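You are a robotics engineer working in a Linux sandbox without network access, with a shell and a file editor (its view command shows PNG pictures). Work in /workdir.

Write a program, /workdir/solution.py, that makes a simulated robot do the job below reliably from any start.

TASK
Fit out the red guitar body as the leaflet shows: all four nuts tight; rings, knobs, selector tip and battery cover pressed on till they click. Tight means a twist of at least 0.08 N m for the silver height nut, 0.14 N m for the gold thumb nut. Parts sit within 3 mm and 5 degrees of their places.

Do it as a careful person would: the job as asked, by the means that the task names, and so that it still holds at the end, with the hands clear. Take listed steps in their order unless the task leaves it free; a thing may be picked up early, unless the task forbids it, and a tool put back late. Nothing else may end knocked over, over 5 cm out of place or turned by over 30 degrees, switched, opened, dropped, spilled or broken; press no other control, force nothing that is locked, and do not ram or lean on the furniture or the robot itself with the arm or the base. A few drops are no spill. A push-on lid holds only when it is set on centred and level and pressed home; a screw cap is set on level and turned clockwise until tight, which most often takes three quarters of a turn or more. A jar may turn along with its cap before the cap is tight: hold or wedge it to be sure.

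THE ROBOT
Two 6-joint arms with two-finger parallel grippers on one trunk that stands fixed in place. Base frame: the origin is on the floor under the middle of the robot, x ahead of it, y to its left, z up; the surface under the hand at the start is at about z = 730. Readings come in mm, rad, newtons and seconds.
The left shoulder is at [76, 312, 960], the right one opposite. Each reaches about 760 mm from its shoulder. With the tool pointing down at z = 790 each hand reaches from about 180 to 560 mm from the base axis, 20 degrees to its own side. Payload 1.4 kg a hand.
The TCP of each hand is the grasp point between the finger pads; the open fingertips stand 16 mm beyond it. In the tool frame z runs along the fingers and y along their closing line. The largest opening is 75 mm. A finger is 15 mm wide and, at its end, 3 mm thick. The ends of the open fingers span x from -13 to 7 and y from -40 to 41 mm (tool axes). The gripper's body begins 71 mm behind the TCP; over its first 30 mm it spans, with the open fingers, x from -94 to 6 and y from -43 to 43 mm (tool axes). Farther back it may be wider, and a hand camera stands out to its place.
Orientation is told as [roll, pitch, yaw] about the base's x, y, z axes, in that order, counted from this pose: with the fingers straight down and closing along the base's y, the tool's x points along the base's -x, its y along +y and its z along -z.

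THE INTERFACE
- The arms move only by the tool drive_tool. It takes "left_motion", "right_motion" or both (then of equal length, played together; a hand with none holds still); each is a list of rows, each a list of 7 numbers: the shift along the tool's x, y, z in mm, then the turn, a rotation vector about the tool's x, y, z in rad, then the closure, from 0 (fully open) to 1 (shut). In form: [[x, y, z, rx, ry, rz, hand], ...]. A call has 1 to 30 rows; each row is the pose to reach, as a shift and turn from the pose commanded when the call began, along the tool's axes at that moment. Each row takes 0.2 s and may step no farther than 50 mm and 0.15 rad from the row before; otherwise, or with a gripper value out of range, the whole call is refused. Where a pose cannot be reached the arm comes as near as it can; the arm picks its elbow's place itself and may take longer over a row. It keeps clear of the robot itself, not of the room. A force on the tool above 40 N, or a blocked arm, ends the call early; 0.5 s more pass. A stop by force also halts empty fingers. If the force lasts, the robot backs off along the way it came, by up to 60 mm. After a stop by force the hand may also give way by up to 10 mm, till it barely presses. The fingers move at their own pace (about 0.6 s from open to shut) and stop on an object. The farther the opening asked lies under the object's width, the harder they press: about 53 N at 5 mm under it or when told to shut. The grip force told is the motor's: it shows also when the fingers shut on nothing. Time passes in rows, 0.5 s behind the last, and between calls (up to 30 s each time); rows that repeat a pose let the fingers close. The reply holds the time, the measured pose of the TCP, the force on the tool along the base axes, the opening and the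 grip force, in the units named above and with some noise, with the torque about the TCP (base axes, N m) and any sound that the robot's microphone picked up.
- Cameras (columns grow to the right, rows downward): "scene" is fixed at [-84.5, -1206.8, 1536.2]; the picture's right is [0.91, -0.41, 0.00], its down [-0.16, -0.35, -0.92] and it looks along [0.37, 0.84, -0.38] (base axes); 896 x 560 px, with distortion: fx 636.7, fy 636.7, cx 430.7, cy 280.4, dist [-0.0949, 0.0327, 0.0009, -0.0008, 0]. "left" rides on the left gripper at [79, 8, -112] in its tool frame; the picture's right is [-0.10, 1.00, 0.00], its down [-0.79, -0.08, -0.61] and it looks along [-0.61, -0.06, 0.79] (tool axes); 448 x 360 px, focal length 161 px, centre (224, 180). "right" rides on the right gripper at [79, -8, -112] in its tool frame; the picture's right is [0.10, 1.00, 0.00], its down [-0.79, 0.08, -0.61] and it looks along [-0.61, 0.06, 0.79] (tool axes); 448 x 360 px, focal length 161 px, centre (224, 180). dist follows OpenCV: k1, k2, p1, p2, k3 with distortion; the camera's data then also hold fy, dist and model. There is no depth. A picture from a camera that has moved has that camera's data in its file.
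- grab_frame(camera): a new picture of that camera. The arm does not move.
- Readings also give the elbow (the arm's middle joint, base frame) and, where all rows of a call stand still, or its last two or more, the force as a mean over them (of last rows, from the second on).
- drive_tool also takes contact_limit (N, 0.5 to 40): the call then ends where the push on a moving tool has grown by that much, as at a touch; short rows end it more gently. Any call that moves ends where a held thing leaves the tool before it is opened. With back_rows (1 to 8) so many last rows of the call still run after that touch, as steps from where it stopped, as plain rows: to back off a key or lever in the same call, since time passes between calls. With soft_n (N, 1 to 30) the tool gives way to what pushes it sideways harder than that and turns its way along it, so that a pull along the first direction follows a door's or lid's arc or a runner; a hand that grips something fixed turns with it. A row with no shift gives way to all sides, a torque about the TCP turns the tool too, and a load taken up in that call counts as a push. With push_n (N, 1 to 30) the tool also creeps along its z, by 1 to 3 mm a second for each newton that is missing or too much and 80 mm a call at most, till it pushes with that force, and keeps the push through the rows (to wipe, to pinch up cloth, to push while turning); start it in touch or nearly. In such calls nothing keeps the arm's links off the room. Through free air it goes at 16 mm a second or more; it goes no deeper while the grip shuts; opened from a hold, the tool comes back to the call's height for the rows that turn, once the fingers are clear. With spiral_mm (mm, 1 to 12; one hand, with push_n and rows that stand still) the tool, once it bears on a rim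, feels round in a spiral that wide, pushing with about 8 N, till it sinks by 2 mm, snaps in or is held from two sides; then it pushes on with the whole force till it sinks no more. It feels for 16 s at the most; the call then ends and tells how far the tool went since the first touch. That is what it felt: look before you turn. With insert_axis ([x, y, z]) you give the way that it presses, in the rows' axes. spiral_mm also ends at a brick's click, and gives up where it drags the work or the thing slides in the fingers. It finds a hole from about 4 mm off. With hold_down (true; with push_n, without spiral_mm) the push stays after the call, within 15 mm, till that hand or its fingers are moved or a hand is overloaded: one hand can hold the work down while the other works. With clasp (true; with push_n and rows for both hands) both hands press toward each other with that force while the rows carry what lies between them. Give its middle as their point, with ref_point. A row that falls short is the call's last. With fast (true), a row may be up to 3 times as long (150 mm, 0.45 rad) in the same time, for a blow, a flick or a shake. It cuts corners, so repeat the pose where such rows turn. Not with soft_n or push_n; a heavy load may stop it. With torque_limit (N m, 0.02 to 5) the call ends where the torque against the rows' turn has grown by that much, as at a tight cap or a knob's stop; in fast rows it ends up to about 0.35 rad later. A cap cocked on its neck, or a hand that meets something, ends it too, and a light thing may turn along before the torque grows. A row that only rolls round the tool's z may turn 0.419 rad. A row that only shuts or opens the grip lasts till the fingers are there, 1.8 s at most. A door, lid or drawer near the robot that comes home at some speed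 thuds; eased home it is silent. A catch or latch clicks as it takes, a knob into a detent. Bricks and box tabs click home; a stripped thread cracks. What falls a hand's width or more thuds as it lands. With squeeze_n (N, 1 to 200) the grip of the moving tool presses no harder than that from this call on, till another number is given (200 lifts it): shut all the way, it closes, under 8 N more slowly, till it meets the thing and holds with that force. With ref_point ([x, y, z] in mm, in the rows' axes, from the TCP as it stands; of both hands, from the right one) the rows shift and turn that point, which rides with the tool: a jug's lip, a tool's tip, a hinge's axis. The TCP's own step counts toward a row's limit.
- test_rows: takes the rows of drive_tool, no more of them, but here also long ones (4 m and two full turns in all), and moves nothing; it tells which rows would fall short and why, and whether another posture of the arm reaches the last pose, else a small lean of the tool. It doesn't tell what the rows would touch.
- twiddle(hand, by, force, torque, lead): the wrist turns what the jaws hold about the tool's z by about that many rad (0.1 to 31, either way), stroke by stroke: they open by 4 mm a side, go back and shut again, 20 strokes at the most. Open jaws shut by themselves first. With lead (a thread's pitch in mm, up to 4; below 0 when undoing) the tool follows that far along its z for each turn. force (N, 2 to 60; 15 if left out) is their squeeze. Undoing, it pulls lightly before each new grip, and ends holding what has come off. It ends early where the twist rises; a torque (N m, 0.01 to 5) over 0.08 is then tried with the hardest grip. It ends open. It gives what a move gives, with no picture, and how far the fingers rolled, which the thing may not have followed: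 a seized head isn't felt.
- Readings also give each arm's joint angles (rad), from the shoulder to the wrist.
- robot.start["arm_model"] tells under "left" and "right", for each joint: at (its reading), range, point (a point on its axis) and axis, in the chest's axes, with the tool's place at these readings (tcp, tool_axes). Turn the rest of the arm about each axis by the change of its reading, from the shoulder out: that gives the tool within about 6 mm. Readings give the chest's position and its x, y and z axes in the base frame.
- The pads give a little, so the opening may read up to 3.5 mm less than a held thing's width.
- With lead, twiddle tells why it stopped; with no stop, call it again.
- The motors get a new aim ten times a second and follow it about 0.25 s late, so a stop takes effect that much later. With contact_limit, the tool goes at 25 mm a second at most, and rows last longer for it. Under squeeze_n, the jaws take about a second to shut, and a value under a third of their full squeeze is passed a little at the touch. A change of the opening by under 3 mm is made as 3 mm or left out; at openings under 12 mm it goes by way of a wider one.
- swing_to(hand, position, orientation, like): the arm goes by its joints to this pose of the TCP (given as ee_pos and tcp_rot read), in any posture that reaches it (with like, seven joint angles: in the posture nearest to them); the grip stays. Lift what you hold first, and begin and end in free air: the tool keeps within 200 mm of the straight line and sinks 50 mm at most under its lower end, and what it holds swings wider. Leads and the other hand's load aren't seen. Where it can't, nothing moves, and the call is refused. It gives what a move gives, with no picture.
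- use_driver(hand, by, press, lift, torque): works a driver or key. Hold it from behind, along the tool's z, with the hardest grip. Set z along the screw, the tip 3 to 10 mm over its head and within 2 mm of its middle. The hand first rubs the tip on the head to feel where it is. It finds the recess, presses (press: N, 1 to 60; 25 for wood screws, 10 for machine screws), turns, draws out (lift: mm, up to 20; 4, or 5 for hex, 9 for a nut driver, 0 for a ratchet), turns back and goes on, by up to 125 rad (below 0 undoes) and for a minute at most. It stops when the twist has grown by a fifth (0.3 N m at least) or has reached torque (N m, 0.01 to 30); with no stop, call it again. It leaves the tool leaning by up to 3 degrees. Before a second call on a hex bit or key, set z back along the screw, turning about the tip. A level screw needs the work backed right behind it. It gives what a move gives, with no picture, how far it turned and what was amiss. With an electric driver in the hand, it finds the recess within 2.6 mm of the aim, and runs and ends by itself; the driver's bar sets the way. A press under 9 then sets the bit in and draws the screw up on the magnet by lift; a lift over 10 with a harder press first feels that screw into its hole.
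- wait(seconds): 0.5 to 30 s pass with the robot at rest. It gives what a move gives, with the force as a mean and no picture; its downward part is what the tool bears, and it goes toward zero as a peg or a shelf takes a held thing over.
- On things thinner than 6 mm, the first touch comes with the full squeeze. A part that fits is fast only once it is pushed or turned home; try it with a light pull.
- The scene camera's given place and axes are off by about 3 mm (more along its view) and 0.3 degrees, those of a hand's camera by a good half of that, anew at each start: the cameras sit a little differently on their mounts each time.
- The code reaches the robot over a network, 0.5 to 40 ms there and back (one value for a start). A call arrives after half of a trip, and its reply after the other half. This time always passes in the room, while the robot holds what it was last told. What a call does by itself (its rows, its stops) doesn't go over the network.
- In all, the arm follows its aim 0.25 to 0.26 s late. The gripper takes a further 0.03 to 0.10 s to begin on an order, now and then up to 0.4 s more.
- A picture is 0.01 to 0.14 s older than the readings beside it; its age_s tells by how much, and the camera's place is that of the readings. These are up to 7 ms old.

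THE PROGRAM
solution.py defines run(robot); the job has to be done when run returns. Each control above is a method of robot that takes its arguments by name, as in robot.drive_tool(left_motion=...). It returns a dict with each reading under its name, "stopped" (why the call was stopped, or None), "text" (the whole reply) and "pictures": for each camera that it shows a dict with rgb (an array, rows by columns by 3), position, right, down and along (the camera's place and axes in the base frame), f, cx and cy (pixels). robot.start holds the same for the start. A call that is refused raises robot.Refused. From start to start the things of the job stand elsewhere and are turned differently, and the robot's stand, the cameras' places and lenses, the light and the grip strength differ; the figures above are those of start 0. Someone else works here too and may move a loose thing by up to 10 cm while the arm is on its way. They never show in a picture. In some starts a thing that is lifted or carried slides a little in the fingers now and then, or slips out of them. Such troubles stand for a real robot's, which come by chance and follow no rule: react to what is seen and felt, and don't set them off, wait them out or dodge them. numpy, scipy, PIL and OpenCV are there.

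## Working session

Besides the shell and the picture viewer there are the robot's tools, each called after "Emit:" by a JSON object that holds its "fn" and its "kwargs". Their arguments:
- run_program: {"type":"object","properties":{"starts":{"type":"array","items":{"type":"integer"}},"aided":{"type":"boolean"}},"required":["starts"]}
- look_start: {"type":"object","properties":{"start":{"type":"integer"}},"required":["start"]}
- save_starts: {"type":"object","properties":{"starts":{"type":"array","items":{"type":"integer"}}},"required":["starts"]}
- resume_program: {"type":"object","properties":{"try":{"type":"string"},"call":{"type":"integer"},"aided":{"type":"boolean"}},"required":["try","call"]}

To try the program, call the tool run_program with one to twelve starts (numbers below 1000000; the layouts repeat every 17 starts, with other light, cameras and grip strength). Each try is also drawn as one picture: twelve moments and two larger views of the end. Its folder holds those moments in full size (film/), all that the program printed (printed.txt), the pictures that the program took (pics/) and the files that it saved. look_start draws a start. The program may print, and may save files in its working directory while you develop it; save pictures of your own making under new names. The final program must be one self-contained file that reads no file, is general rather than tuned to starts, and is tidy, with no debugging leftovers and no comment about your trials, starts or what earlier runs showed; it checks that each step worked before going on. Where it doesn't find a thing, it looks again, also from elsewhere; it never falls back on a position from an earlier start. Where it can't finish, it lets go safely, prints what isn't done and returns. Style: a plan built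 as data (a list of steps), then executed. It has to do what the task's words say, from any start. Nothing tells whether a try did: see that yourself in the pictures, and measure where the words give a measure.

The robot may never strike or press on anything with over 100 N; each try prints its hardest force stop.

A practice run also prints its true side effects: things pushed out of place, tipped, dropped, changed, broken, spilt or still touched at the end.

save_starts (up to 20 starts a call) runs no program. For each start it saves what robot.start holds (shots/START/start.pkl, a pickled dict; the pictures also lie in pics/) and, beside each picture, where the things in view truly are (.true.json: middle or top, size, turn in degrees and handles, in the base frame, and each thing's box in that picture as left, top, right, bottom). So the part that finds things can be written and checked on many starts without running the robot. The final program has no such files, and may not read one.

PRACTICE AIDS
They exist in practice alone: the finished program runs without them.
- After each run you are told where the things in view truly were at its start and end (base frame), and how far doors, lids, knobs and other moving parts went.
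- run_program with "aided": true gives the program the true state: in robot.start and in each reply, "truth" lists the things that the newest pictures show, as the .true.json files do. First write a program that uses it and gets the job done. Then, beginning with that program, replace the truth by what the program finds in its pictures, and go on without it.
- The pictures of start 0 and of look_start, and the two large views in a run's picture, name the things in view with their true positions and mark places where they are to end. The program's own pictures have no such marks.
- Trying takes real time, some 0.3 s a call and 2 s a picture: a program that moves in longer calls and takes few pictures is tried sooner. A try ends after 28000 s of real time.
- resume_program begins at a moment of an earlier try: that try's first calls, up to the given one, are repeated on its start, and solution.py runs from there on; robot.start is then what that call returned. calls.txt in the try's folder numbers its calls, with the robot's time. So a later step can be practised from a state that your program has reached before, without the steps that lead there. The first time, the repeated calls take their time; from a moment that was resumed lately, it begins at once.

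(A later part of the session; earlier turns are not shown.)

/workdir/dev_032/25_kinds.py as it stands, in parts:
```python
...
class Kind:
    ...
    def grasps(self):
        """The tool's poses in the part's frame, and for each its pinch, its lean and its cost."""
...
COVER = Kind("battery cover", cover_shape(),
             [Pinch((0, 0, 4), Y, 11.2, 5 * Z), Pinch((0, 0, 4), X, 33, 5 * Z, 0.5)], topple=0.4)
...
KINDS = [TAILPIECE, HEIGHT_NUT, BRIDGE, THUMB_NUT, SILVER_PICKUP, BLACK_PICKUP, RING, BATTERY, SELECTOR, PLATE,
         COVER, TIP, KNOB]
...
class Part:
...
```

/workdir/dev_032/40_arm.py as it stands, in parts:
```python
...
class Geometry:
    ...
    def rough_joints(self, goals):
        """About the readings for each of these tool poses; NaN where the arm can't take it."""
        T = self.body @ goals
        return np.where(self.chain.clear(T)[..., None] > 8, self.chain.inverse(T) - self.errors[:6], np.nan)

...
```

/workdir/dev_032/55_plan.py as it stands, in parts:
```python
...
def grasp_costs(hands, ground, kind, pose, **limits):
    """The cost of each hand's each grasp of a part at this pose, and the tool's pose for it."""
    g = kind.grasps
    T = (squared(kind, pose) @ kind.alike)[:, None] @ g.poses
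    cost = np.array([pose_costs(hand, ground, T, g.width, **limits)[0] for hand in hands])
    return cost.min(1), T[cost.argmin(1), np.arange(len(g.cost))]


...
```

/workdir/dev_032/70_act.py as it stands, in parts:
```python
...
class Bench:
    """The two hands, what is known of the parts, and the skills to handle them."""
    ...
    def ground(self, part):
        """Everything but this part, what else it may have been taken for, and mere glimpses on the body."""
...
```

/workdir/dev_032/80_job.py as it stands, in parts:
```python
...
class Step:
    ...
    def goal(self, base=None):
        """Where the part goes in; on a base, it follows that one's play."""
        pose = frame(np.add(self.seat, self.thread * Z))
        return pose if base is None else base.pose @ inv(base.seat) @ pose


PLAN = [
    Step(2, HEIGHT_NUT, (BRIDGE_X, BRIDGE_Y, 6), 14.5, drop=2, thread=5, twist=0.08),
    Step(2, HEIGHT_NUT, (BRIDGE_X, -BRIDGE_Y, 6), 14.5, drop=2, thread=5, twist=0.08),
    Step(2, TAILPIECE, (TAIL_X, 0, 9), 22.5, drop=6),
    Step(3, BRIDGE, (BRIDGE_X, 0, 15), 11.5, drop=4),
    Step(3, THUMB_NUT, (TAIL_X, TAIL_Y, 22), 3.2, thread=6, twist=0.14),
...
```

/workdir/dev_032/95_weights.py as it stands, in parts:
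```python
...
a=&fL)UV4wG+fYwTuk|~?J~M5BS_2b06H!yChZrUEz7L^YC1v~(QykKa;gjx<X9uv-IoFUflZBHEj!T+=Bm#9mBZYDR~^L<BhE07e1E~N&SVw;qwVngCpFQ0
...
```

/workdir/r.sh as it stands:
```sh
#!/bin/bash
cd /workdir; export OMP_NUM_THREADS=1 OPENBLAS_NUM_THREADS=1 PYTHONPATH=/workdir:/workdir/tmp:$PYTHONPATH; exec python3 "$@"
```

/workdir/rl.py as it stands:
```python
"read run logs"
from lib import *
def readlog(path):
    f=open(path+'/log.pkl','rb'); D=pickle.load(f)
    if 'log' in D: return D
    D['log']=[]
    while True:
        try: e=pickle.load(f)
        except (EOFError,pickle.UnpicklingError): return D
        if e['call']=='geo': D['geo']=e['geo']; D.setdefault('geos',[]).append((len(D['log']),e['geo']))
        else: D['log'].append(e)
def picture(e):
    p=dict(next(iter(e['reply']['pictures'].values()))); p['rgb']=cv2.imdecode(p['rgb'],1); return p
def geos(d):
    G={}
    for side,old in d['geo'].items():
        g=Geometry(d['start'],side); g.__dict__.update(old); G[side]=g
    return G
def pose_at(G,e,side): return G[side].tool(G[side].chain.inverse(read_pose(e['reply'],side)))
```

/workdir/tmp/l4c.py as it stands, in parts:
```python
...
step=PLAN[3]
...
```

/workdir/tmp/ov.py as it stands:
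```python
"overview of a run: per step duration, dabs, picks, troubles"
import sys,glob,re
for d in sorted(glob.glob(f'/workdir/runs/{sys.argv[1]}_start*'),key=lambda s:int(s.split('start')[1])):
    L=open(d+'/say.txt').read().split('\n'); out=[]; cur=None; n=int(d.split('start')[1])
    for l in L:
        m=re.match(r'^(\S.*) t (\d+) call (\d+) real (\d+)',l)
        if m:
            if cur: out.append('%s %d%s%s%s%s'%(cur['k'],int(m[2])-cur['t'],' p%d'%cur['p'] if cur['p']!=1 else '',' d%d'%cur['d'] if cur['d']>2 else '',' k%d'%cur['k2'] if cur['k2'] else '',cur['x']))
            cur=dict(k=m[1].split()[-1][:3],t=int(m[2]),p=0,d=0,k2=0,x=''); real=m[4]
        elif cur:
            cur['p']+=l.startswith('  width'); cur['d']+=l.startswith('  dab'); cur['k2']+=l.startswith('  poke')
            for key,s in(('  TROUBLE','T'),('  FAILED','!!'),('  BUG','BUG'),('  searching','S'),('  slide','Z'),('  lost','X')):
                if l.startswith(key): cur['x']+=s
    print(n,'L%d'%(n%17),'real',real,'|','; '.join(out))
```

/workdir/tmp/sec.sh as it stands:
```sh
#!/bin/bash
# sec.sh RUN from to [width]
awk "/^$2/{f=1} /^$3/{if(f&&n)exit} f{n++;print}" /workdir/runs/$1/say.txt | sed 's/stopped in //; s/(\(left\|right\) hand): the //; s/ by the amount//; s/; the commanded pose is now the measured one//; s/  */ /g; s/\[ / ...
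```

```bash
cd /workdir; python3 tmp/ov.py 032; tail -3 tmp/net5.txt; tmp/sec.sh 032_start174 "bridge" "thumb" 170 | head -90
```

```text
153 L0 real 2183 | nut 479; nut 354; tai 65; bri 62; nut 490 d3; nut 428; pic 70; pic 78; rin 72; rin 69; bat 184 p3TX; sel 50; pla 101; cov 128 p2; tip 105 p2; kno 89 d3; kno 91
156 L3 real 3647 | nut 441; nut 356; tai 81; bri 64; nut 510; nut 465 p2 d3; pic 63; pic 146 p2; rin 122 p2; rin 58; bat 173 p2; sel 53; pla 2179STSSSTSSSSTSSTSTSSTSSTSST!!; cov 121 p2; tip 182 p3; kno 0 p0; kno 6 p0
157 L4 real 4169 | nut 591; nut 539; tai 68; bri 1201 p0STSZTSZTSTZTSZTZTT!!; nut 599 d3; nut 506 d3; pic 94; pic 130 p2; rin 88; rin 116 d3; bat 66; sel 72; pla 90; cov 1322 p0ZZZZTZZZZTZZZZTZZZZTZZZZTZZZZTZZZZTZZZZT!!; tip 96 p2; kno 71; kno 244 p3
158 L5 real 2871 | nut 694 d12; nut 423; tai 88; bri 87; nut 592 d7; nut 523 p2 d3T; pic 93; pic 97; rin 172 p2T; rin 69; bat 162 p2; sel 86; pla 131 p2; cov 148 p2; tip 165 p3; kno 51; kno 57
159 L6 real 2505 | nut 543 d3; nut 420; tai 124 p2; bri 82; nut 519; nut 399; pic 120 p2; pic 138 p2; rin 151 p2; rin 74; bat 144 p2; sel 59; pla 174 p2; cov 95; tip 95 p2; kno 47; kno 70
160 L7 real 2976 | nut 504; nut 430; tai 90Z; bri 65; nut 498; nut 491 p2; pic 236 p4; pic 92; rin 122 p2; rin 60; bat 127 p2; sel 54; pla 148 p2 d3; cov 135 p2; tip 99 p2; kno 75; kno 408 p2 d3SZT
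161 L8 real 2449 | nut 537 p2; nut 390 p2T; tai 57; bri 65; nut 539; nut 362; pic 70; pic 170 p2; rin 114 p2; rin 58; bat 148 p2; sel 62; pla 139 p2; cov 132 p2; tip 100 p2; kno 116 d5; kno 112 p2
162 L9 real 2205 | nut 348; nut 362; tai 55; bri 42; nut 391; nut 483 p3; pic 57; pic 83; rin 161 p2; rin 52; bat 148 p2; sel 70; pla 142 p2T; cov 112 p2; tip 102 p2; kno 62; kno 78
164 L11 real 2571 | nut 526; nut 416; tai 59; bri 60; nut 649 d11; nut 493 d3; pic 111 p2; pic 149 p2; rin 80; rin 123 p2; bat 172 p2; sel 47; pla 146 p2; cov 136 p2; tip 104 p2; kno 48; kno 68
165 L12 real 2290 | nut 383; nut 387; tai 62; bri 47; nut 390 d3; nut 384 d3; pic 99 p2TX; pic 126 p2; rin 140 p2; rin 62; bat 128 p2; sel 64; pla 306 p2 d13; cov 124 p2; tip 115 p2; kno 58; kno 77
166 L13 real 2521 | nut 389; nut 353; tai 54; bri 44; nut 418 d3; nut 381; pic 46; pic 60; rin 68; rin 48; bat 123 p2; sel 53; pla 114 p2; cov 190 p2 d4; tip 645TTTTZZTZTTZSST!!; kno 52; kno 120 p2
174 L4 real 3269 | nut 737; nut 556; tai 66; bri 1041 p0SZTZTSZTSZTTTSTT!!; nut 558 d3; nut 485; pic 76; pic 165 p2; rin 116 p2; rin 97; bat 58; sel 89; pla 80; cov 177 p2 d3; tip 102 p2; kno 65; kno 204 p3
35000 4355s loss 0.2064 up 0.111 
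40000 4812s loss 0.2024 up 0.148 
45000 5233s loss 0.1905 up 0.132 
bridge t 1491 call 665 real 902 cpu 61
 seen [-0.03] [0.61] [-68.7 157.3 -43. ] T0 err [-1.1 -0.6 0. ] trueT 0
 seen [0.26] [0.61] [-78.8 158.1 -43. ] T0 err [-11.2 0.2 0. ] trueT 0
 plan inf take inf onward 5.7 stops 0
 seen [-1.07] [0.1] [-74.2 113.7 5. ] T180 err [-6.5 -44.2 48. ] trueT 0
 seen [-0.79] [0.09] [-90.5 113.9 7. ] T90 err [-22.8 -44. 50. ] trueT 0
 seen [-0.56] [0.1] [-65.7 119.4 7. ] T90 err [1.9 -38.5 50. ] trueT 0
 seen [0.13] [0.59] [-69.6 157.1 -43. ] T0 err [-2. -0.8 0. ] trueT 0
 searching for the bridge
 seen [0.47] [0.64] [-69.1 156.9 -43. ] T0 err [-1.5 -1. 0. ] trueT 0
 plan inf take inf onward 5.7 stops 0
 slide by [-70. 0. 0.] left tilt 57
 miss [-0.9 4.5 11.6] z -13.4 F [5.8, 0.1, 8.5] w 0.0
 miss [1.1 0.3 -4.5] z -29.5 F [9.4, -4.8, -1.7] w 0.0
 miss [5.1 -1.7 -3. ] z -28.0 F [12.4, -6.5, -1.7] w 0.0
 TROUBLE no way was found to take the bridge | 
 seen [0.16] [0.71] [-69.3 156.9 -43. ] T0 err [-1.6 -1. 0. ] trueT 0
 plan inf take inf onward 5.7 stops 0
 seen [0.07] [0.5] [-68.8 153. -43. ] T0 err [-1.1 -4.9 0. ] trueT 0
 seen [0.29] [0.56] [-68.4 157.7 -43. ] T0 err [-0.7 -0.2 0. ] trueT 0
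 plan inf take inf onward 5.7 stops 0
 slide by [-150. 0. 0.] left tilt 57
 miss [-0.5 3.2 12.2] z -12.9 F [-2.8, 1.2, 8.4] w 0.0
 miss [1.5 -0.9 -4.2] z -29.3 F [9.7, -5.9, -1.8] w 0.0
 miss [5.8 -2.9 -2.6] z -27.6 F [11.5, -5.1, -2.3] w 0.0
 miss [-2.8 -3.3 -1.9] z -26.9 F [9.3, -2.7, -0.8] w 0.0
 miss [-1.5 -1.1 -1.8] z -26.9 F [-10.9, -2.3, 7.8] w 0.0
 ring has moved from [-231.3 86.7 -32. ] to [-280.8 86.7 -32. ]
 seen [-0.14] [0.46] [-250.7 136.5 -18.8] T145 err [-183.1 -21.4 24.2] trueT 0
 seen [-0.44] [0.29] [-249.1 121. -27.2] T110 err [-181.4 -36.9 15.8] trueT 0
 TROUBLE no way was found to take the bridge | 
 searching for the bridge
 seen [-0.05] [0.08] [-63.9 131.7 -29. ] T90 err [3.7 -26.2 14. ] trueT 0
 seen [0.14] [0.82] [-66.8 157.4 -43. ] T0 err [0.8 -0.5 0. ] trueT 0
 plan inf take inf onward 5.7 stops 0
 seen [0.06] [0.27] [-56.3 133.7 -31. ] T0 err [11.3 -24.2 12. ] trueT 0
 seen [0.4] [0.55] [-53.2 151.3 -31. ] T0 err [14.4 -6.6 12. ] trueT 0
 plan inf take inf onward 5.7 stops 0
 slide by [-150. 0. 0.] left tilt 63
 miss [-3.7 4.4 6.3] z -7.8 F [-8.8, 1.9, 8.4] w 0.0
 miss [-10.1 -1.5 -10.5] z -24.6 F [10.0, -3.1, -1.0] w 0.0
 miss [-9.4 -1.8 -10.8] z -24.9 F [2.6, -2.5, 0.8] w 0.0
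 miss [-14.8 -2.6 -10.7] z -24.8 F [-4.2, -1.1, 0.1] w 0.0
 miss [-2.5 -1.4 -10.8] z -24.9 F [-3.8, -2.5, 4.8] w 0.0
 TROUBLE no way was found to take the bridge | 
 searching for the bridge
 ring has moved from [-418.7 63.9 -32. ] to [-434.8 62.2 -32. ]
 seen [-0.22] [0.32] [-40.3 128.5 0.5] T69 err [27.3 -29.4 43.5] trueT 0
 seen [-0.14] [0.39] [-23.2 118.6 3.8] T100 err [44.4 -39.3 46.8] trueT 0
 seen [0.72] [0.63] [-67.6 157.3 -43. ] T0 err [0. -0.6 0. ] trueT 0
 plan inf take inf onward 5.7 stops 0
 seen [0.01] [0.16] [-24.8 129. -31. ] T0 err [42.8 -28.9 12. ] trueT 0
 seen [0.84] [0.66] [-68.2 156.5 -43. ] T0 err [-0.6 -1.4 0. ] trueT 0
 plan inf take inf onward 5.7 stops 0
 slide by [-20. 0. 0.] left tilt 59
 miss [0. 5.4 10.2] z -14.8 F [0.8, 1.6, 7.9] w 0.0
 miss [-4.3 2.3 -4.7] z -29.8 F [12.7, -5.1, -1.7] w 0.0
 seen [-0.8] [0.11] [-81.2 108. 7. ] T90 err [-13.6 -49.9 50. ] trueT 0
 seen [0.18] [0.59] [-68.5 155.9 -43. ] T0 err [-0.8 -2. 0. ] trueT 0
 plan inf take inf onward 5.7 stops 0
 TROUBLE no way was found to take the bridge | 
 seen [0.37] [0.61] [-68.1 157.3 -43. ] T0 err [-0.5 -0.6 0. ] trueT 0
 plan inf take inf onward 5.7 stops 0
 seen [0.16] [0.5] [-50.1 156.7 -43. ] T0 err [17.6 -1.2 0. ] trueT 0
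 plan inf take inf onward 5.7 stops 0
 TROUBLE there is no room to take the bridge | 
 seen [-0.03] [0.11] [-71.5 138.4 -31. ] T0 err [-3.8 -19.5 12. ] trueT 0
 seen [-1.04] [0.17] [-67. 107.3 5. ] T180 err [0.7 -50.6 48. ] trueT 0
 seen [-1.04] [0.16] [-71. 107.4 7. ] T90 err [-3.4 -50.5 50. ] trueT 0
 seen [-0.35] [0.27] [-44.2 111.7 7. ] T90 err [23.5 -46.2 50. ] trueT 0
 TROUBLE no way was found to take the bridge | 
 searching for the bridge
 bridge has moved from [-63. 133.9 -29. ] to [-67.4 157.4 -43. ]
 seen [0.62] [0.66] [-67.4 157.3 -43. ] T0 err [0.3 -0.6 0. ] trueT 0
 plan inf take inf onward 5.7 stops 0
 seen [-0.23] [0.14] [-46.6 147.7 7. ] T90 err [21. -10.2 50. ] trueT 0
 seen [0.0] [0.11] [-51.2 128.7 -29. ] T90 err [16.5 -29.2 14. ] trueT 0
 seen [0.0] [0.0] [33.7 99.2 7. ] T90 err [101.3 -58.7 50. ] trueT 0
 seen [-0.05] [0.59] [-10.1 115.8 4.4] T50 err [57.5 -42.1 47.4] trueT 0
 seen [-0.23] [0.29] [-7.8 124. -0.3] T97 err [59.8 -33.9 42.7] trueT 0
 TROUBLE no way was found to take the bridge | 
 seen [-0.06] [0.2] [-92.4 158.9 -40.1] T33 err [-24.7 1. 2.9] trueT 0
 TROUBLE no way was found to take the bridge | 
 FAILED at step 3 of the leaflet, no way was found to take the bridge
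```

```bash
cd /workdir && tmp/sec.sh 032_start156 "control plate" "battery cover" 150 | head -60; echo; tmp/sec.sh 032_start157 "battery cover" "selector tip" 150 | head -36
```

```text
control plate t 2666 call 1191 real 1846 cpu 149
 seen [0.56] [0.47] [278. 168. -27.2] T25 err [-4.3 4.1 -3.2] trueT 39
 plan 15.5 take 3.7 onward 3.2 stops 83
 seen [0.5, 0.04] [0.44, 0.42] [278.4 168.6 -26.4] T17 err [-3.9 4.7 -2.4] trueT 39
 seen [-0.12] [0.24] [287.6 180.8 -31.5] T0 err [5.2 16.9 -7.5] trueT 39
 seen [0.43] [0.39] [279.7 169. -25.3] T13 err [-2.6 5.1 -1.3] trueT 39
 plan 14.2 take 2.5 onward 3.2 stops 83
 seen [0.36, 0.09] [0.35, 0.31] [281.7 169. -26.3] T20 err [-0.7 5.1 -2.3] trueT 39
 seen [0.16] [0.3] [289.7 180.9 -31.5] T0 err [7.4 17. -7.5] trueT 39
 plan 13.4 take 2.4 onward 3.2 stops 83
 right tilt 45 final False opening 48 miss [-0.2 1.2 1.6]
 width 27.6 of 30.0
 load 0.37 found 41/18 value -0.30 gain 0.07 moved 2.1 err [7. 15.6 -9.3] trueT 38
 put at [-240. -102. -36.] tilt 45 slant 0 lift 0.0 miss [1.6 -1. -1.4]
 searching for the control plate
 seen [-0.65] [0.19] [265.1 212.5 -33. ] T90 err [495.7 337.6 -12. ] trueT 68
 seen [-0.59] [0.33] [266.7 193.6 -33.2] T91 err [497.3 318.7 -12.2] trueT 68
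 seen [-0.53] [0.24] [-89.9 103.4 11.5] T98 err [140.8 228.5 32.5] trueT 68
 seen [-0.71] [0.24] [262.4 194.4 -33. ] T90 err [493.1 319.5 -12. ] trueT 68
 TROUBLE no way was found to take the control plate | 
 seen [-0.72] [0.15] [275.3 224.3 -33. ] T90 err [505.9 349.4 -12. ] trueT 68
 searching for the control plate
 seen [-0.53] [0.35] [264.6 193.3 -31.7] T88 err [495.3 318.4 -10.7] trueT 68
 seen [-0.61] [0.33] [266.8 193.4 -32.6] T93 err [497.4 318.5 -11.6] trueT 68
 seen [-0.74] [0.22] [267.5 198.7 -33. ] T90 err [498.1 323.8 -12. ] trueT 68
 seen [-0.52] [0.34] [267.4 188.6 -31. ] T83 err [498. 313.7 -10. ] trueT 68
 searching for the control plate
 searching for the control plate
 seen [-0.61] [0.12] [247.5 143.7 -21. ] T90 err [478.1 268.8 -0. ] trueT 68
 seen [-0.64] [0.29] [264.4 195.6 -33. ] T90 err [495. 320.7 -12. ] trueT 68
 TROUBLE no way was found to take the control plate | 
 searching for the control plate
 seen [-0.09] [0.35] [-96.9 148.8 -36.2] T84 err [133.8 273.9 -15.2] trueT 68
 seen [-1.22] [0.13] [-65.6 116.6 16.5] T0 err [165.1 241.7 37.5] trueT 68
 searching for the control plate
 searching for the control plate
 searching for the control plate
 seen [-0.53] [0.32] [269.3 192.4 -29.7] T97 err [500. 317.5 -8.7] trueT 68
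 seen [-0.57] [0.33] [265.1 194.1 -32.7] T89 err [495.7 319.2 -11.7] trueT 68
 TROUBLE no way was found to take the control plate | 
 seen [-0.69] [0.24] [271.2 194.6 -33. ] T90 err [501.8 319.7 -12. ] trueT 68
 seen [-0.39] [0.31] [266.6 199.3 -33.1] T89 err [497.3 324.4 -12.1] trueT 68
 searching for the control plate
 seen [-0.5] [0.38] [266.1 189.5 -31.4] T97 err [496.8 314.6 -10.4] trueT 68
 seen [-0.71] [0.21] [269.6 194.5 -33. ] T90 err [500.3 319.6 -12. ] trueT 68
 seen [-0.63] [0.3] [267.1 195.9 -33. ] T90 err [497.7 321. -12. ] trueT 68
 seen [-0.41] [0.26] [288.2 193.6 -33.3] T100 err [518.8 318.7 -12.3] trueT 68
 searching for the control plate
 seen [-0.6] [0.2] [-68.4 99.9 15. ] T90 err [162.3 225. 36. ] trueT 68
 TROUBLE no way was found to take the control plate | 
 seen [-0.51] [0.3] [270.7 192.5 -32.2] T93 err [501.4 317.6 -11.2] trueT 68
 seen [-0.61] [0.29] [268. 191.6 -33. ] T90 err [498.6 316.7 -12. ] trueT 68
 seen [-0.69] [0.27] [268. 194.4 -33. ] T90 err [498.6 319.5 -12. ] trueT 68
 seen [-0.84] [0.11] [-56.6 90.7 11.5] T101 err [174. 215.8 32.5] trueT 68
 seen [-0.67] [0.24] [-116.3 96.8 12.1] T84 err [114.4 221.9 33.1] trueT 68
 seen [-0.59] [0.22] [264.3 221.1 -33. ] T90 err [495. 346.2 -12. ] trueT 68
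 searching for the control plate
 seen [-0.53] [0.32] [268.6 198.2 -32.2] T88 err [499.3 323.3 -11.2] trueT 68
 seen [-0.66] [0.26] [267.5 194.5 -33. ] T90 err [498.2 319.6 -12. ] trueT 68
 TROUBLE no way was found to take the control plate | 

battery cover t 4291 call 1985 real 3017 cpu 369
 seen [1.34] [0.72] [288.6 92.8 -27. ] T0 err [0.3 -0.1 0. ] trueT 0
 plan inf take 3.7 onward inf stops 44
 seen [1.48] [0.76] [288.7 92.7 -27. ] T0 err [0.3 -0.2 0. ] trueT 0
 plan inf take 3.7 onward inf stops 44
 slide by [-0. -20. 0.] right tilt 37
 miss [-0. 0.3 0.6] z -0.5 F [8.6, -0.3, 1.4] w 0.0
 miss [0.1 -2.7 0.7] z -0.3 F [8.0, -0.1, 1.9] w 0.0
 seen [1.56] [0.68] [286.9 69. -27. ] T0 err [-0.4 0.1 0. ] trueT 0
 plan inf take 3.2 onward inf stops 44
 seen [1.38] [0.71] [287.3 69.3 -27. ] T0 err [-0.1 0.4 0. ] trueT 0
 plan inf take 3.2 onward inf stops 44
 slide by [-0. -70. 0.] right tilt 33
 miss [-0.4 -0.4 0. ] z -0.7 F [6.6, 0.0, 1.7] w 0.0
 miss [-1.1 -3.7 0.3] z -0.5 F [7.7, 1.2, 1.1] w 0.0
 miss [-0.5 -0.3 0.6] z -0.1 F [7.7, 0.2, 2.3] w 0.0
 seen [1.6] [0.81] [286.2 -0.9 -27. ] T0 err [0.8 0.2 0. ] trueT 0
 plan inf take 2.0 onward inf stops 44
 seen [1.58] [0.76] [285.9 -1. -27. ] T0 err [0.6 0.1 0. ] trueT 0
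 plan inf take 2.0 onward inf stops 44
 slide by [-0. -6. 0.] right tilt 7
 miss [-0.6 1. 0.6] z -1.5 F [0.7, 0.8, 6.0] w 0.0
 miss [0.9 -1.1 1. ] z -1.1 F [8.5, -0.1, 0.4] w 0.0
 seen [1.48] [0.85] [288.7 -5.7 -27. ] T0 
 plan inf take 2.0 onward inf stops 44
 seen [1.5] [0.77] [288.1 -5.6 -27. ] T0 err [-0.2 0.5 0. ] trueT 0
 plan inf take 2.0 onward inf stops 44
 slide by [-0. -6. 0.] right tilt 6
 miss [-0.2 0.7 0.2] z -1.9 F [-7.5, 0.8, 5.8] w 0.0
 miss [0. -2.9 0.6] z -1.5 F [5.6, -1.2, 0.3] w 0.0
 seen [1.37] [0.69] [289.4 -12.1 -27. ] T0 err [0. 0. 0.] trueT 0
 plan inf take 1.9 onward inf stops 44
 TROUBLE no way was found to take the battery cover | 
 seen [1.45] [0.82] [289.5 -12. -27. ] T0 
 plan inf take 2.6 onward inf stops 44
 seen [1.42] [0.73] [289.8 -12.3 -27. ] T0 err [0.5 -0.2 0. ] trueT 0
```

```bash
cd /workdir && tmp/sec.sh 032_start166 "selector tip" "knob" 150 | head -90
```

```text
selector tip t 2474 call 1144 real 1729 cpu 135
 seen [0.38] [0.79] [102.3 172.7 -42. ] T90 err [2. -0.2 0. ] trueT 90
 plan 26.1 take 14.9 onward 2.2 stops 63
 seen [0.63] [0.8] [100.6 171.4 -42. ] T90 err [0.2 -1.5 0. ] trueT 90
 plan 23.2 take 12.0 onward 2.2 stops 63
 seen [0.63, -0.08] [0.76, 0.32] [100.4 174.3 -42. ] T90 err [0.1 1.4 0. ] trueT 90
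 seen [0.03] [0.16] [88.1 155.3 -42. ] T90 err [-12.2 -17.6 0. ] trueT 90
 seen [0.68] [0.86] [100.3 171.4 -42. ] T90 err [-0.1 -1.5 0. ] trueT 90
 plan 23.5 take 12.2 onward 2.2 stops 63
 seen [0.65, -0.09] [0.86, 0.5] [99.9 171.2 -42. ] T90 err [-0.5 -1.7 0. ] trueT 90
 seen [0.06] [0.27] [126. 156.4 -42. ] T90 err [25.6 -16.5 0. ] trueT 90
 seen [0.61] [0.68] [100.4 173.9 -42. ] T90 err [0. 1. 0.] trueT 90
 plan 34.9 take 12.6 onward 2.2 stops 63
 seen [0.61, -0.18] [0.67, 0.48] [100.5 173.9 -42. ] T90 err [0.1 1. 0. ] trueT 90
 seen [0.1] [0.31] [79.9 154.9 -42. ] T90 err [-20.5 -18. 0. ] trueT 90
 seen [0.73] [0.79] [100. 171.1 -42. ] T90 err [-0.3 -1.8 0. ] trueT 90
 plan 23.1 take 11.9 onward 2.2 stops 63
 seen [0.71, 0.1] [0.77, 0.44] [100.2 174.1 -42. ] T90 err [-0.1 1.2 0. ] trueT 90
 seen [0.17] [0.39] [101.7 165.6 -38.5] T0 err [1.4 -7.3 3.5] trueT 90
 plan 13.0 take 2.9 onward 2.2 stops 63
 right tilt 37 final False opening 30 miss [0.2 -0.9 0.9]
 width 0.0 of 12.0
 TROUBLE the selector tip did not lie between the fingers as planned | 
 seen [0.24] [0.76] [97.9 184.2 -42. ] T90 err [-1.4 0.3 0. ] trueT 89
 plan inf take inf onward 2.2 stops 0
 seen [0.51] [0.77] [99.3 184.1 -42. ] T90 err [-0.1 0.2 0. ] trueT 89
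 plan inf take inf onward 2.2 stops 0
 TROUBLE there is no room to take the selector tip | 
 seen [0.38] [0.71] [100.3 182.7 -37.1] T32 err [1. -1.2 4.9] trueT 89
 plan inf take inf onward 2.2 stops 0
 seen [0.64] [0.78] [100.7 181.4 -42. ] T90 err [1.4 -2.5 0. ] trueT 89
 plan inf take inf onward 2.2 stops 0
 TROUBLE there is no room to take the selector tip | 
 seen [0.17] [0.61] [98.5 183.8 -42. ] T90 err [-0.9 -0.1 0. ] trueT 89
 plan inf take inf onward 2.2 stops 0
 seen [0.37] [0.77] [98.8 184. -42. ] T90 err [-0.6 0.1 0. ] trueT 89
 plan inf take inf onward 2.2 stops 0
 TROUBLE there is no room to take the selector tip | 
 seen [0.38] [0.65] [99.3 181.5 -42. ] T90 err [-0.1 -2.4 0. ] trueT 89
 plan inf take inf onward 2.2 stops 0
 seen [0.61] [0.71] [100.6 180.7 -38.5] T0 err [1.2 -3.2 3.5] trueT 89
 plan inf take inf onward 2.2 stops 0
 slide by [34.6 -20. 0. ] right tilt 49
 miss [2.7 -4.8 -5.7] z -19.4 F [0.6, -0.5, -0.9] w 0.0
 miss [4.1 -10.3 -17.4] z -31.1 F [9.0, 4.9, -1.1] w 0.0
 miss [4.1 -5.9 -13.7] z -27.5 F [8.9, 4.4, -2.3] w 0.0
 seen [-0.69] [0.13] [137.2 150.8 -38.5] T0 err [41.9 -25.1 3.5] trueT 89
 seen [0.55] [0.76] [96.4 176.2 -42. ] T90 err [1. 0.3 0. ] trueT 89
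 plan inf take inf onward 2.2 stops 0
 seen [0.7] [0.84] [96.4 173.1 -38.5] T0 err [1.1 -2.8 3.5] trueT 89
 plan 17.8 take 7.4 onward 2.2 stops 63
 seen [0.59, 0.3] [0.8, 0.75] [95. 176.3 -42. ] T90 err [-0.4 0.4 0. ] trueT 89
 plan inf take inf onward 2.2 stops 0
 slide by [150. 0. 0.] right tilt 49
 miss [-0.2 1.6 1.4] z -19.2 F [-8.3, -2.3, 6.8] w 0.0
 miss [3. -3.9 -10.7] z -31.3 F [8.0, 4.7, -2.0] w 0.0
 miss [0.9 -4.3 -10.7] z -31.3 F [7.6, 3.3, -1.9] w 0.0
 miss [-1.3 -8.8 -10.6] z -31.2 F [7.8, 3.4, -2.2] w 0.0
 miss [1.2 -8.8 -10.6] z -31.2 F [3.1, 1.1, -1.5] w 0.0
 TROUBLE no way was found to take the selector tip | 
 seen [0.23] [0.69] [105.5 178. -42. ] T90 err [-0.9 1.1 0. ] trueT 90
 plan inf take inf onward 2.2 stops 0
 seen [0.74] [0.74] [105.8 175. -38.5] T0 err [-0.5 -1.9 3.5] trueT 90
 plan 19.2 take 9.4 onward 2.2 stops 63
 seen [0.68, 0.33] [0.77, 0.81] [105.1 177.8 -42. ] T90 err [-1.2 0.9 0. ] trueT 90
 plan inf take inf onward 2.2 stops 0
 slide by [150. 0. 0.] right tilt 30
 miss [6.2 -9.4 -9.1] z -29.3 F [-4.4, -1.4, 3.6] w 0.0
 miss [-2.5 -9. -9.6] z -29.9 F [9.3, 4.5, -1.8] w 0.0
 miss [-4. -8. -9.8] z -30.1 F [7.1, 2.7, -1.3] w 0.0
 miss [-2.4 -7. -9.8] z -30.0 F [8.5, 2.5, -1.9] w 0.0
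 miss [1. -9.1 -9.4] z -29.7 F [3.6, 1.8, -1.3] w 0.0
 seen [0.41] [0.84] [117.6 178.3 -38.5] T0 err [0.3 -2.6 3.5] trueT 90
 plan 24.1 take 14.3 onward 2.2 stops 63
 seen [0.27, 0.37] [0.74, 0.82] [116. 181.5 -42. ] T90 err [-1.3 0.6 0. ] trueT 90
 plan inf take inf onward 2.2 stops 0
 seen [0.36] [0.6] [118.3 179.1 -38.5] T0 err [0.9 -1.8 3.5] trueT 90
 plan 24.2 take 14.3 onward 2.2 stops 63
 seen [0.33, 0.31] [0.63, 0.75] [116.4 181.7 -42. ] T90 err [-0.9 0.8 0. ] trueT 90
 plan inf take inf onward 2.2 stops 0
 TROUBLE there is no room to take the selector tip | 
 seen [0.45] [0.68] [116.5 178.8 -42. ] T90 err [-0.8 -2.1 0. ] trueT 90
 plan inf take inf onward 2.2 stops 0
 seen [0.52] [0.73] [116.7 178.1 -38.5] T0 err [-0.6 -2.8 3.5] trueT 90
 plan 27.8 take 18.0 onward 2.2 stops 63
 seen [0.49, 0.41] [0.78, 0.84] [116. 181.6 -42. ] T90 err [-1.3 0.7 0. ] trueT 90
 plan inf take inf onward 2.2 stops 0
 TROUBLE there is no room to take the selector tip | 
 seen [0.21] [0.65] [116. 181.6 -42. ] T90 err [-1.3 0.7 0. ] trueT 90
 plan inf take inf onward 2.2 stops 0
```

```bash
cd /workdir && ./r.sh tmp/pv.py 032_start156 'control plate' 282 164 -24 70 6 && cp tmp/a.png tmp/b.png && ./r.sh tmp/pv.py 032_start156 'control plate' -230 -125 -21 70 12 && python3 -c "
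import cv2,numpy as np
cv2.imwrite('tmp/a.png',np.vstack([cv2.imread('tmp/b.png'),cv2.imread('tmp/a.png')]))"
```

```text
(no output)
```

View /workdir/tmp/a.png

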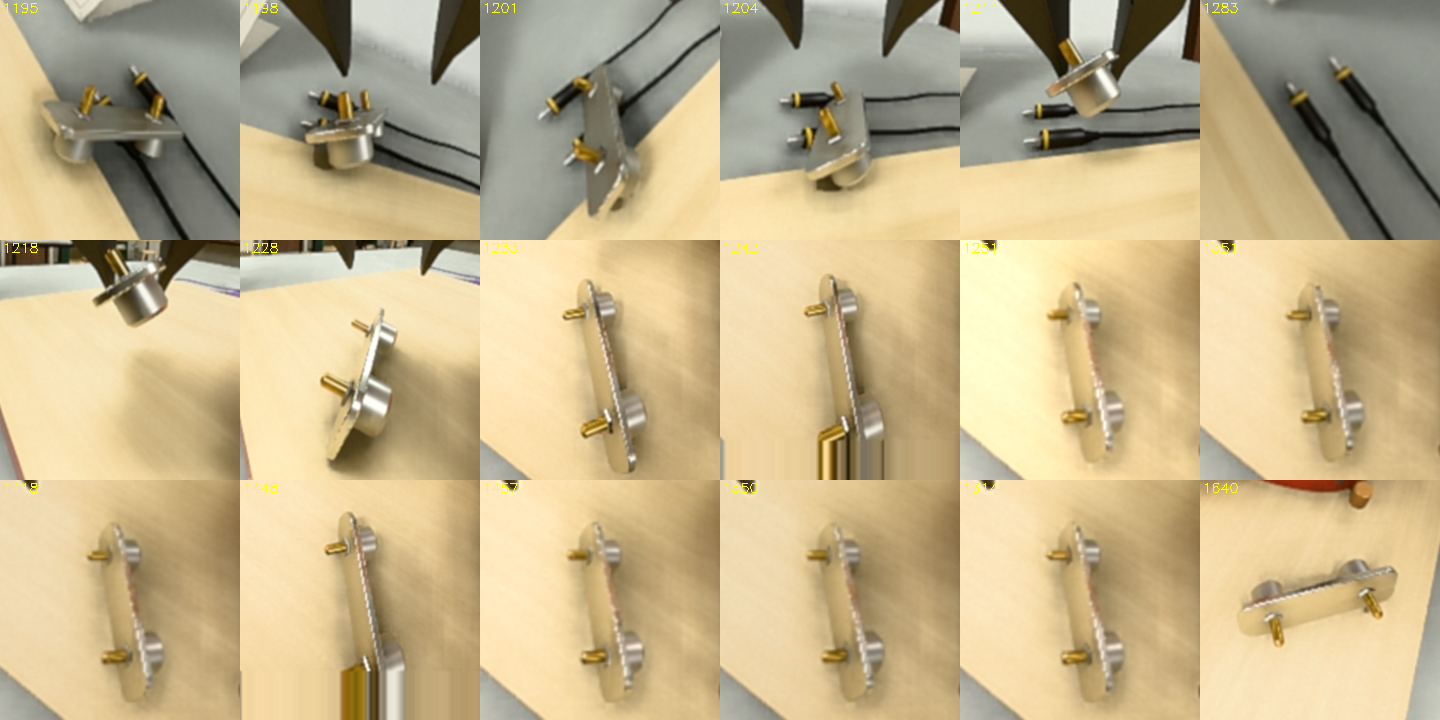

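```bash
cd /workdir && cat > tmp/cv.py <<'EOF'
from rl import *
for run in sys.argv[1:]:
    d=readlog('/workdir/runs/'+run); G=geos(d)
    class R: start=d['start']
    b=Bench(R)
    ex=[(at,e) for at,e in enumerate(d['log']) if e.get('tag')=='examine' and e['kind']=='battery cover'][0]
    snap=next(s for s in d['geos'] if s[0]>ex[0])[1]
    for h in b.hands: h.geometry.__dict__.update(snap[h.side]); print(h.geometry.body[:3,3],h.geometry.errors[:11]*1000)
    K={k.name:k for k in KINDS}; b.parts=[Part(K[n],T,fitted=True) for n,T in ex[1]['parts']]
    part=Part(COVER,ex[1]['pose']); g=b.ground(part); step=PLAN[13]
    for kw in (dict(graze=.2),dict(graze=1.5),dict(graze=.2,spare=.02),dict(graze=40),dict(graze=.2,cant_limit=.8)):
        c,T=grasp_costs(b.hands,g,COVER,step.goal(),drop=0,**kw); h,j=np.unravel_index(c.argmin(),c.shape)
        print(run,kw,np.isfinite(c).sum(1),c.min(1),T[h,j,:3,2],T[h,j,:3,1],COVER.grasps.pinch[j],b.hands[h].geometry.rough_joints(T[h,j]))
EOF
./r.sh tmp/cv.py 032_start157 032_start174 031_start140 032_start161 032_start164; ./r.sh tmp/pv.py 032_start166 'selector tip' 100 173 -42 60 18
```

```text
[566.82 -57.89 773.6 ] [   0.28   -4.28    0.2   -17.92   -1.63   -6.79    0.79    1.37    8.26   21.35 -305.3 ]
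[558.33 -50.77 774.87] [  -0.55  -10.13   -3.18   13.62  -26.64  -19.36    1.29    1.83    5.52   24.92 -274.96]
032_start157 {'graze': 0.2} [0 0] [inf inf] [ 0.  0. -1.] [0. 1. 0.] 0 [ 0.48   nan   nan   nan  1.56 -1.08]
032_start157 {'graze': 1.5} [0 0] [inf inf] [ 0.  0. -1.] [0. 1. 0.] 0 [ 0.48   nan   nan   nan  1.56 -1.08]
032_start157 {'graze': 0.2, 'spare': 0.02} [1 0] [5.79  inf] [ 0.    0.71 -0.71] [-1.  0.  0.] 1 [0.49 1.29 0.65 0.51 1.9  0.37]
032_start157 {'graze': 40} [6 4] [22.94 65.58] [ 0.    0.79 -0.61] [-1.  0.  0.] 1 [0.51 1.16 0.99 0.17 1.96 0.34]
032_start157 {'graze': 0.2, 'cant_limit': 0.8} [0 0] [inf inf] [ 0.  0. -1.] [0. 1. 0.] 0 [ 0.48   nan   nan   nan  1.56 -1.08]
[565.31 -58.38 774.82] [   0.27  -12.6     8.55  -16.65   -1.4    -6.27    1.3    -0.23   10.21   21.29 -287.91]
[559.1  -52.93 774.94] [  -0.55  -11.04    5.99   12.68  -24.58  -16.25    1.31    0.24    6.93   26.05 -320.15]
032_start174 {'graze': 0.2} [2 0] [3.75  inf] [ 0.    0.79 -0.61] [-1.  0.  0.] 1 [0.51 1.16 1.   0.16 1.96 0.34]
032_start174 {'graze': 1.5} [2 0] [3.75  inf] [ 0.    0.79 -0.61] [-1.  0.  0.] 1 [0.51 1.16 1.   0.16 1.96 0.34]
032_start174 {'graze': 0.2, 'spare': 0.02} [4 0] [3.75  inf] [ 0.    0.79 -0.61] [-1.  0.  0.] 1 [0.51 1.16 1.   0.16 1.96 0.34]
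032_start174 {'graze': 40} [6 4] [ 3.75 83.46] [ 0.    0.79 -0.61] [-1.  0.  0.] 1 [0.51 1.16 1.   0.16 1.96 0.34]
032_start174 {'graze': 0.2, 'cant_limit': 0.8} [2 0] [3.75  inf] [ 0.    0.79 -0.61] [-1.  0.  0.] 1 [0.51 1.16 1.   0.16 1.96 0.34]
[566.95 -61.86 774.07] [   0.17   -7.15    5.1   -19.04   -2.19   -7.45    0.86    0.87    9.16   24.89 -309.01]
[559.23 -57.53 772.72] [  -0.35    2.34   -1.45    9.56  -23.71  -12.73    0.75    1.09    5.27   27.4  -288.05]
031_start140 {'graze': 0.2} [2 0] [3.8 inf] [ 0.    0.79 -0.61] [-1.  0.  0.] 1 [0.51 1.17 0.97 0.18 1.97 0.35]
031_start140 {'graze': 1.5} [2 0] [3.8 inf] [ 0.    0.79 -0.61] [-1.  0.  0.] 1 [0.51 1.17 0.97 0.18 1.97 0.35]
031_start140 {'graze': 0.2, 'spare': 0.02} [2 0] [3.8 inf] [ 0.    0.79 -0.61] [-1.  0.  0.] 1 [0.51 1.17 0.97 0.18 1.97 0.35]
031_start140 {'graze': 40} [6 4] [ 3.8  83.37] [ 0.    0.79 -0.61] [-1.  0.  0.] 1 [0.51 1.17 0.97 0.18 1.97 0.35]
031_start140 {'graze': 0.2, 'cant_limit': 0.8} [2 0] [3.8 inf] [ 0.    0.79 -0.61] [-1.  0.  0.] 1 [0.51 1.17 0.97 0.18 1.97 0.35]
[566.06  32.83 771.2 ] [  -0.75    5.88    1.39  -28.29  -49.79   27.66    0.53    1.4     9.2    12.67 -401.76]
[545.19  45.1  779.55] [   2.28   -5.84  -17.18  101.14   -8.04  -15.99    1.24    0.28   14.29   15.08 -402.81]
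032_start161 {'graze': 0.2} [6 0] [1.58  inf] [ 0.    0.71 -0.71] [-1.  0.  0.] 1 [0.34 1.05 1.13 0.24 1.85 0.21]
032_start161 {'graze': 1.5} [6 0] [1.58  inf] [ 0.    0.71 -0.71] [-1.  0.  0.] 1 [0.34 1.05 1.13 0.24 1.85 0.21]
032_start161 {'graze': 0.2, 'spare': 0.02} [6 0] [1.58  inf] [ 0.    0.71 -0.71] [-1.  0.  0.] 1 [0.34 1.05 1.13 0.24 1.85 0.21]
032_start161 {'graze': 40} [10  0] [1.58  inf] [ 0.    0.71 -0.71] [-1.  0.  0.] 1 [0.34 1.05 1.13 0.24 1.85 0.21]
032_start161 {'graze': 0.2, 'cant_limit': 0.8} [6 0] [1.58  inf] [ 0.    0.71 -0.71] [-1.  0.  0.] 1 [0.34 1.05 1.13 0.24 1.85 0.21]
[557.52 -55.64 776.88] [   0.04   -6.23    0.83   36.9     1.66  -22.97    0.9     0.01   11.22   16.08 -336.68]
[565.46 -59.36 774.57] [   0.24   -9.64    5.67  -15.87    3.95  -36.11    0.5     2.08    8.53   25.94 -373.62]
032_start164 {'graze': 0.2} [4 0] [2.42  inf] [ 0.    0.71 -0.71] [-1.  0.  0.] 1 [0.5  1.21 0.81 0.38 1.91 0.39]
032_start164 {'graze': 1.5} [4 0] [2.42  inf] [ 0.    0.71 -0.71] [-1.  0.  0.] 1 [0.5  1.21 0.81 0.38 1.91 0.39]
032_start164 {'graze': 0.2, 'spare': 0.02} [4 0] [2.42  inf] [ 0.    0.71 -0.71] [-1.  0.  0.] 1 [0.5  1.21 0.81 0.38 1.91 0.39]
032_start164 {'graze': 40} [8 4] [ 2.42 83.49] [ 0.    0.71 -0.71] [-1.  0.  0.] 1 [0.5  1.21 0.81 0.38 1.91 0.39]
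032_start164 {'graze': 0.2, 'cant_limit': 0.8} [4 0] [2.42  inf] [ 0.    0.71 -0.71] [-1.  0.  0.] 1 [0.5  1.21 0.81 0.38 1.91 0.39]
```

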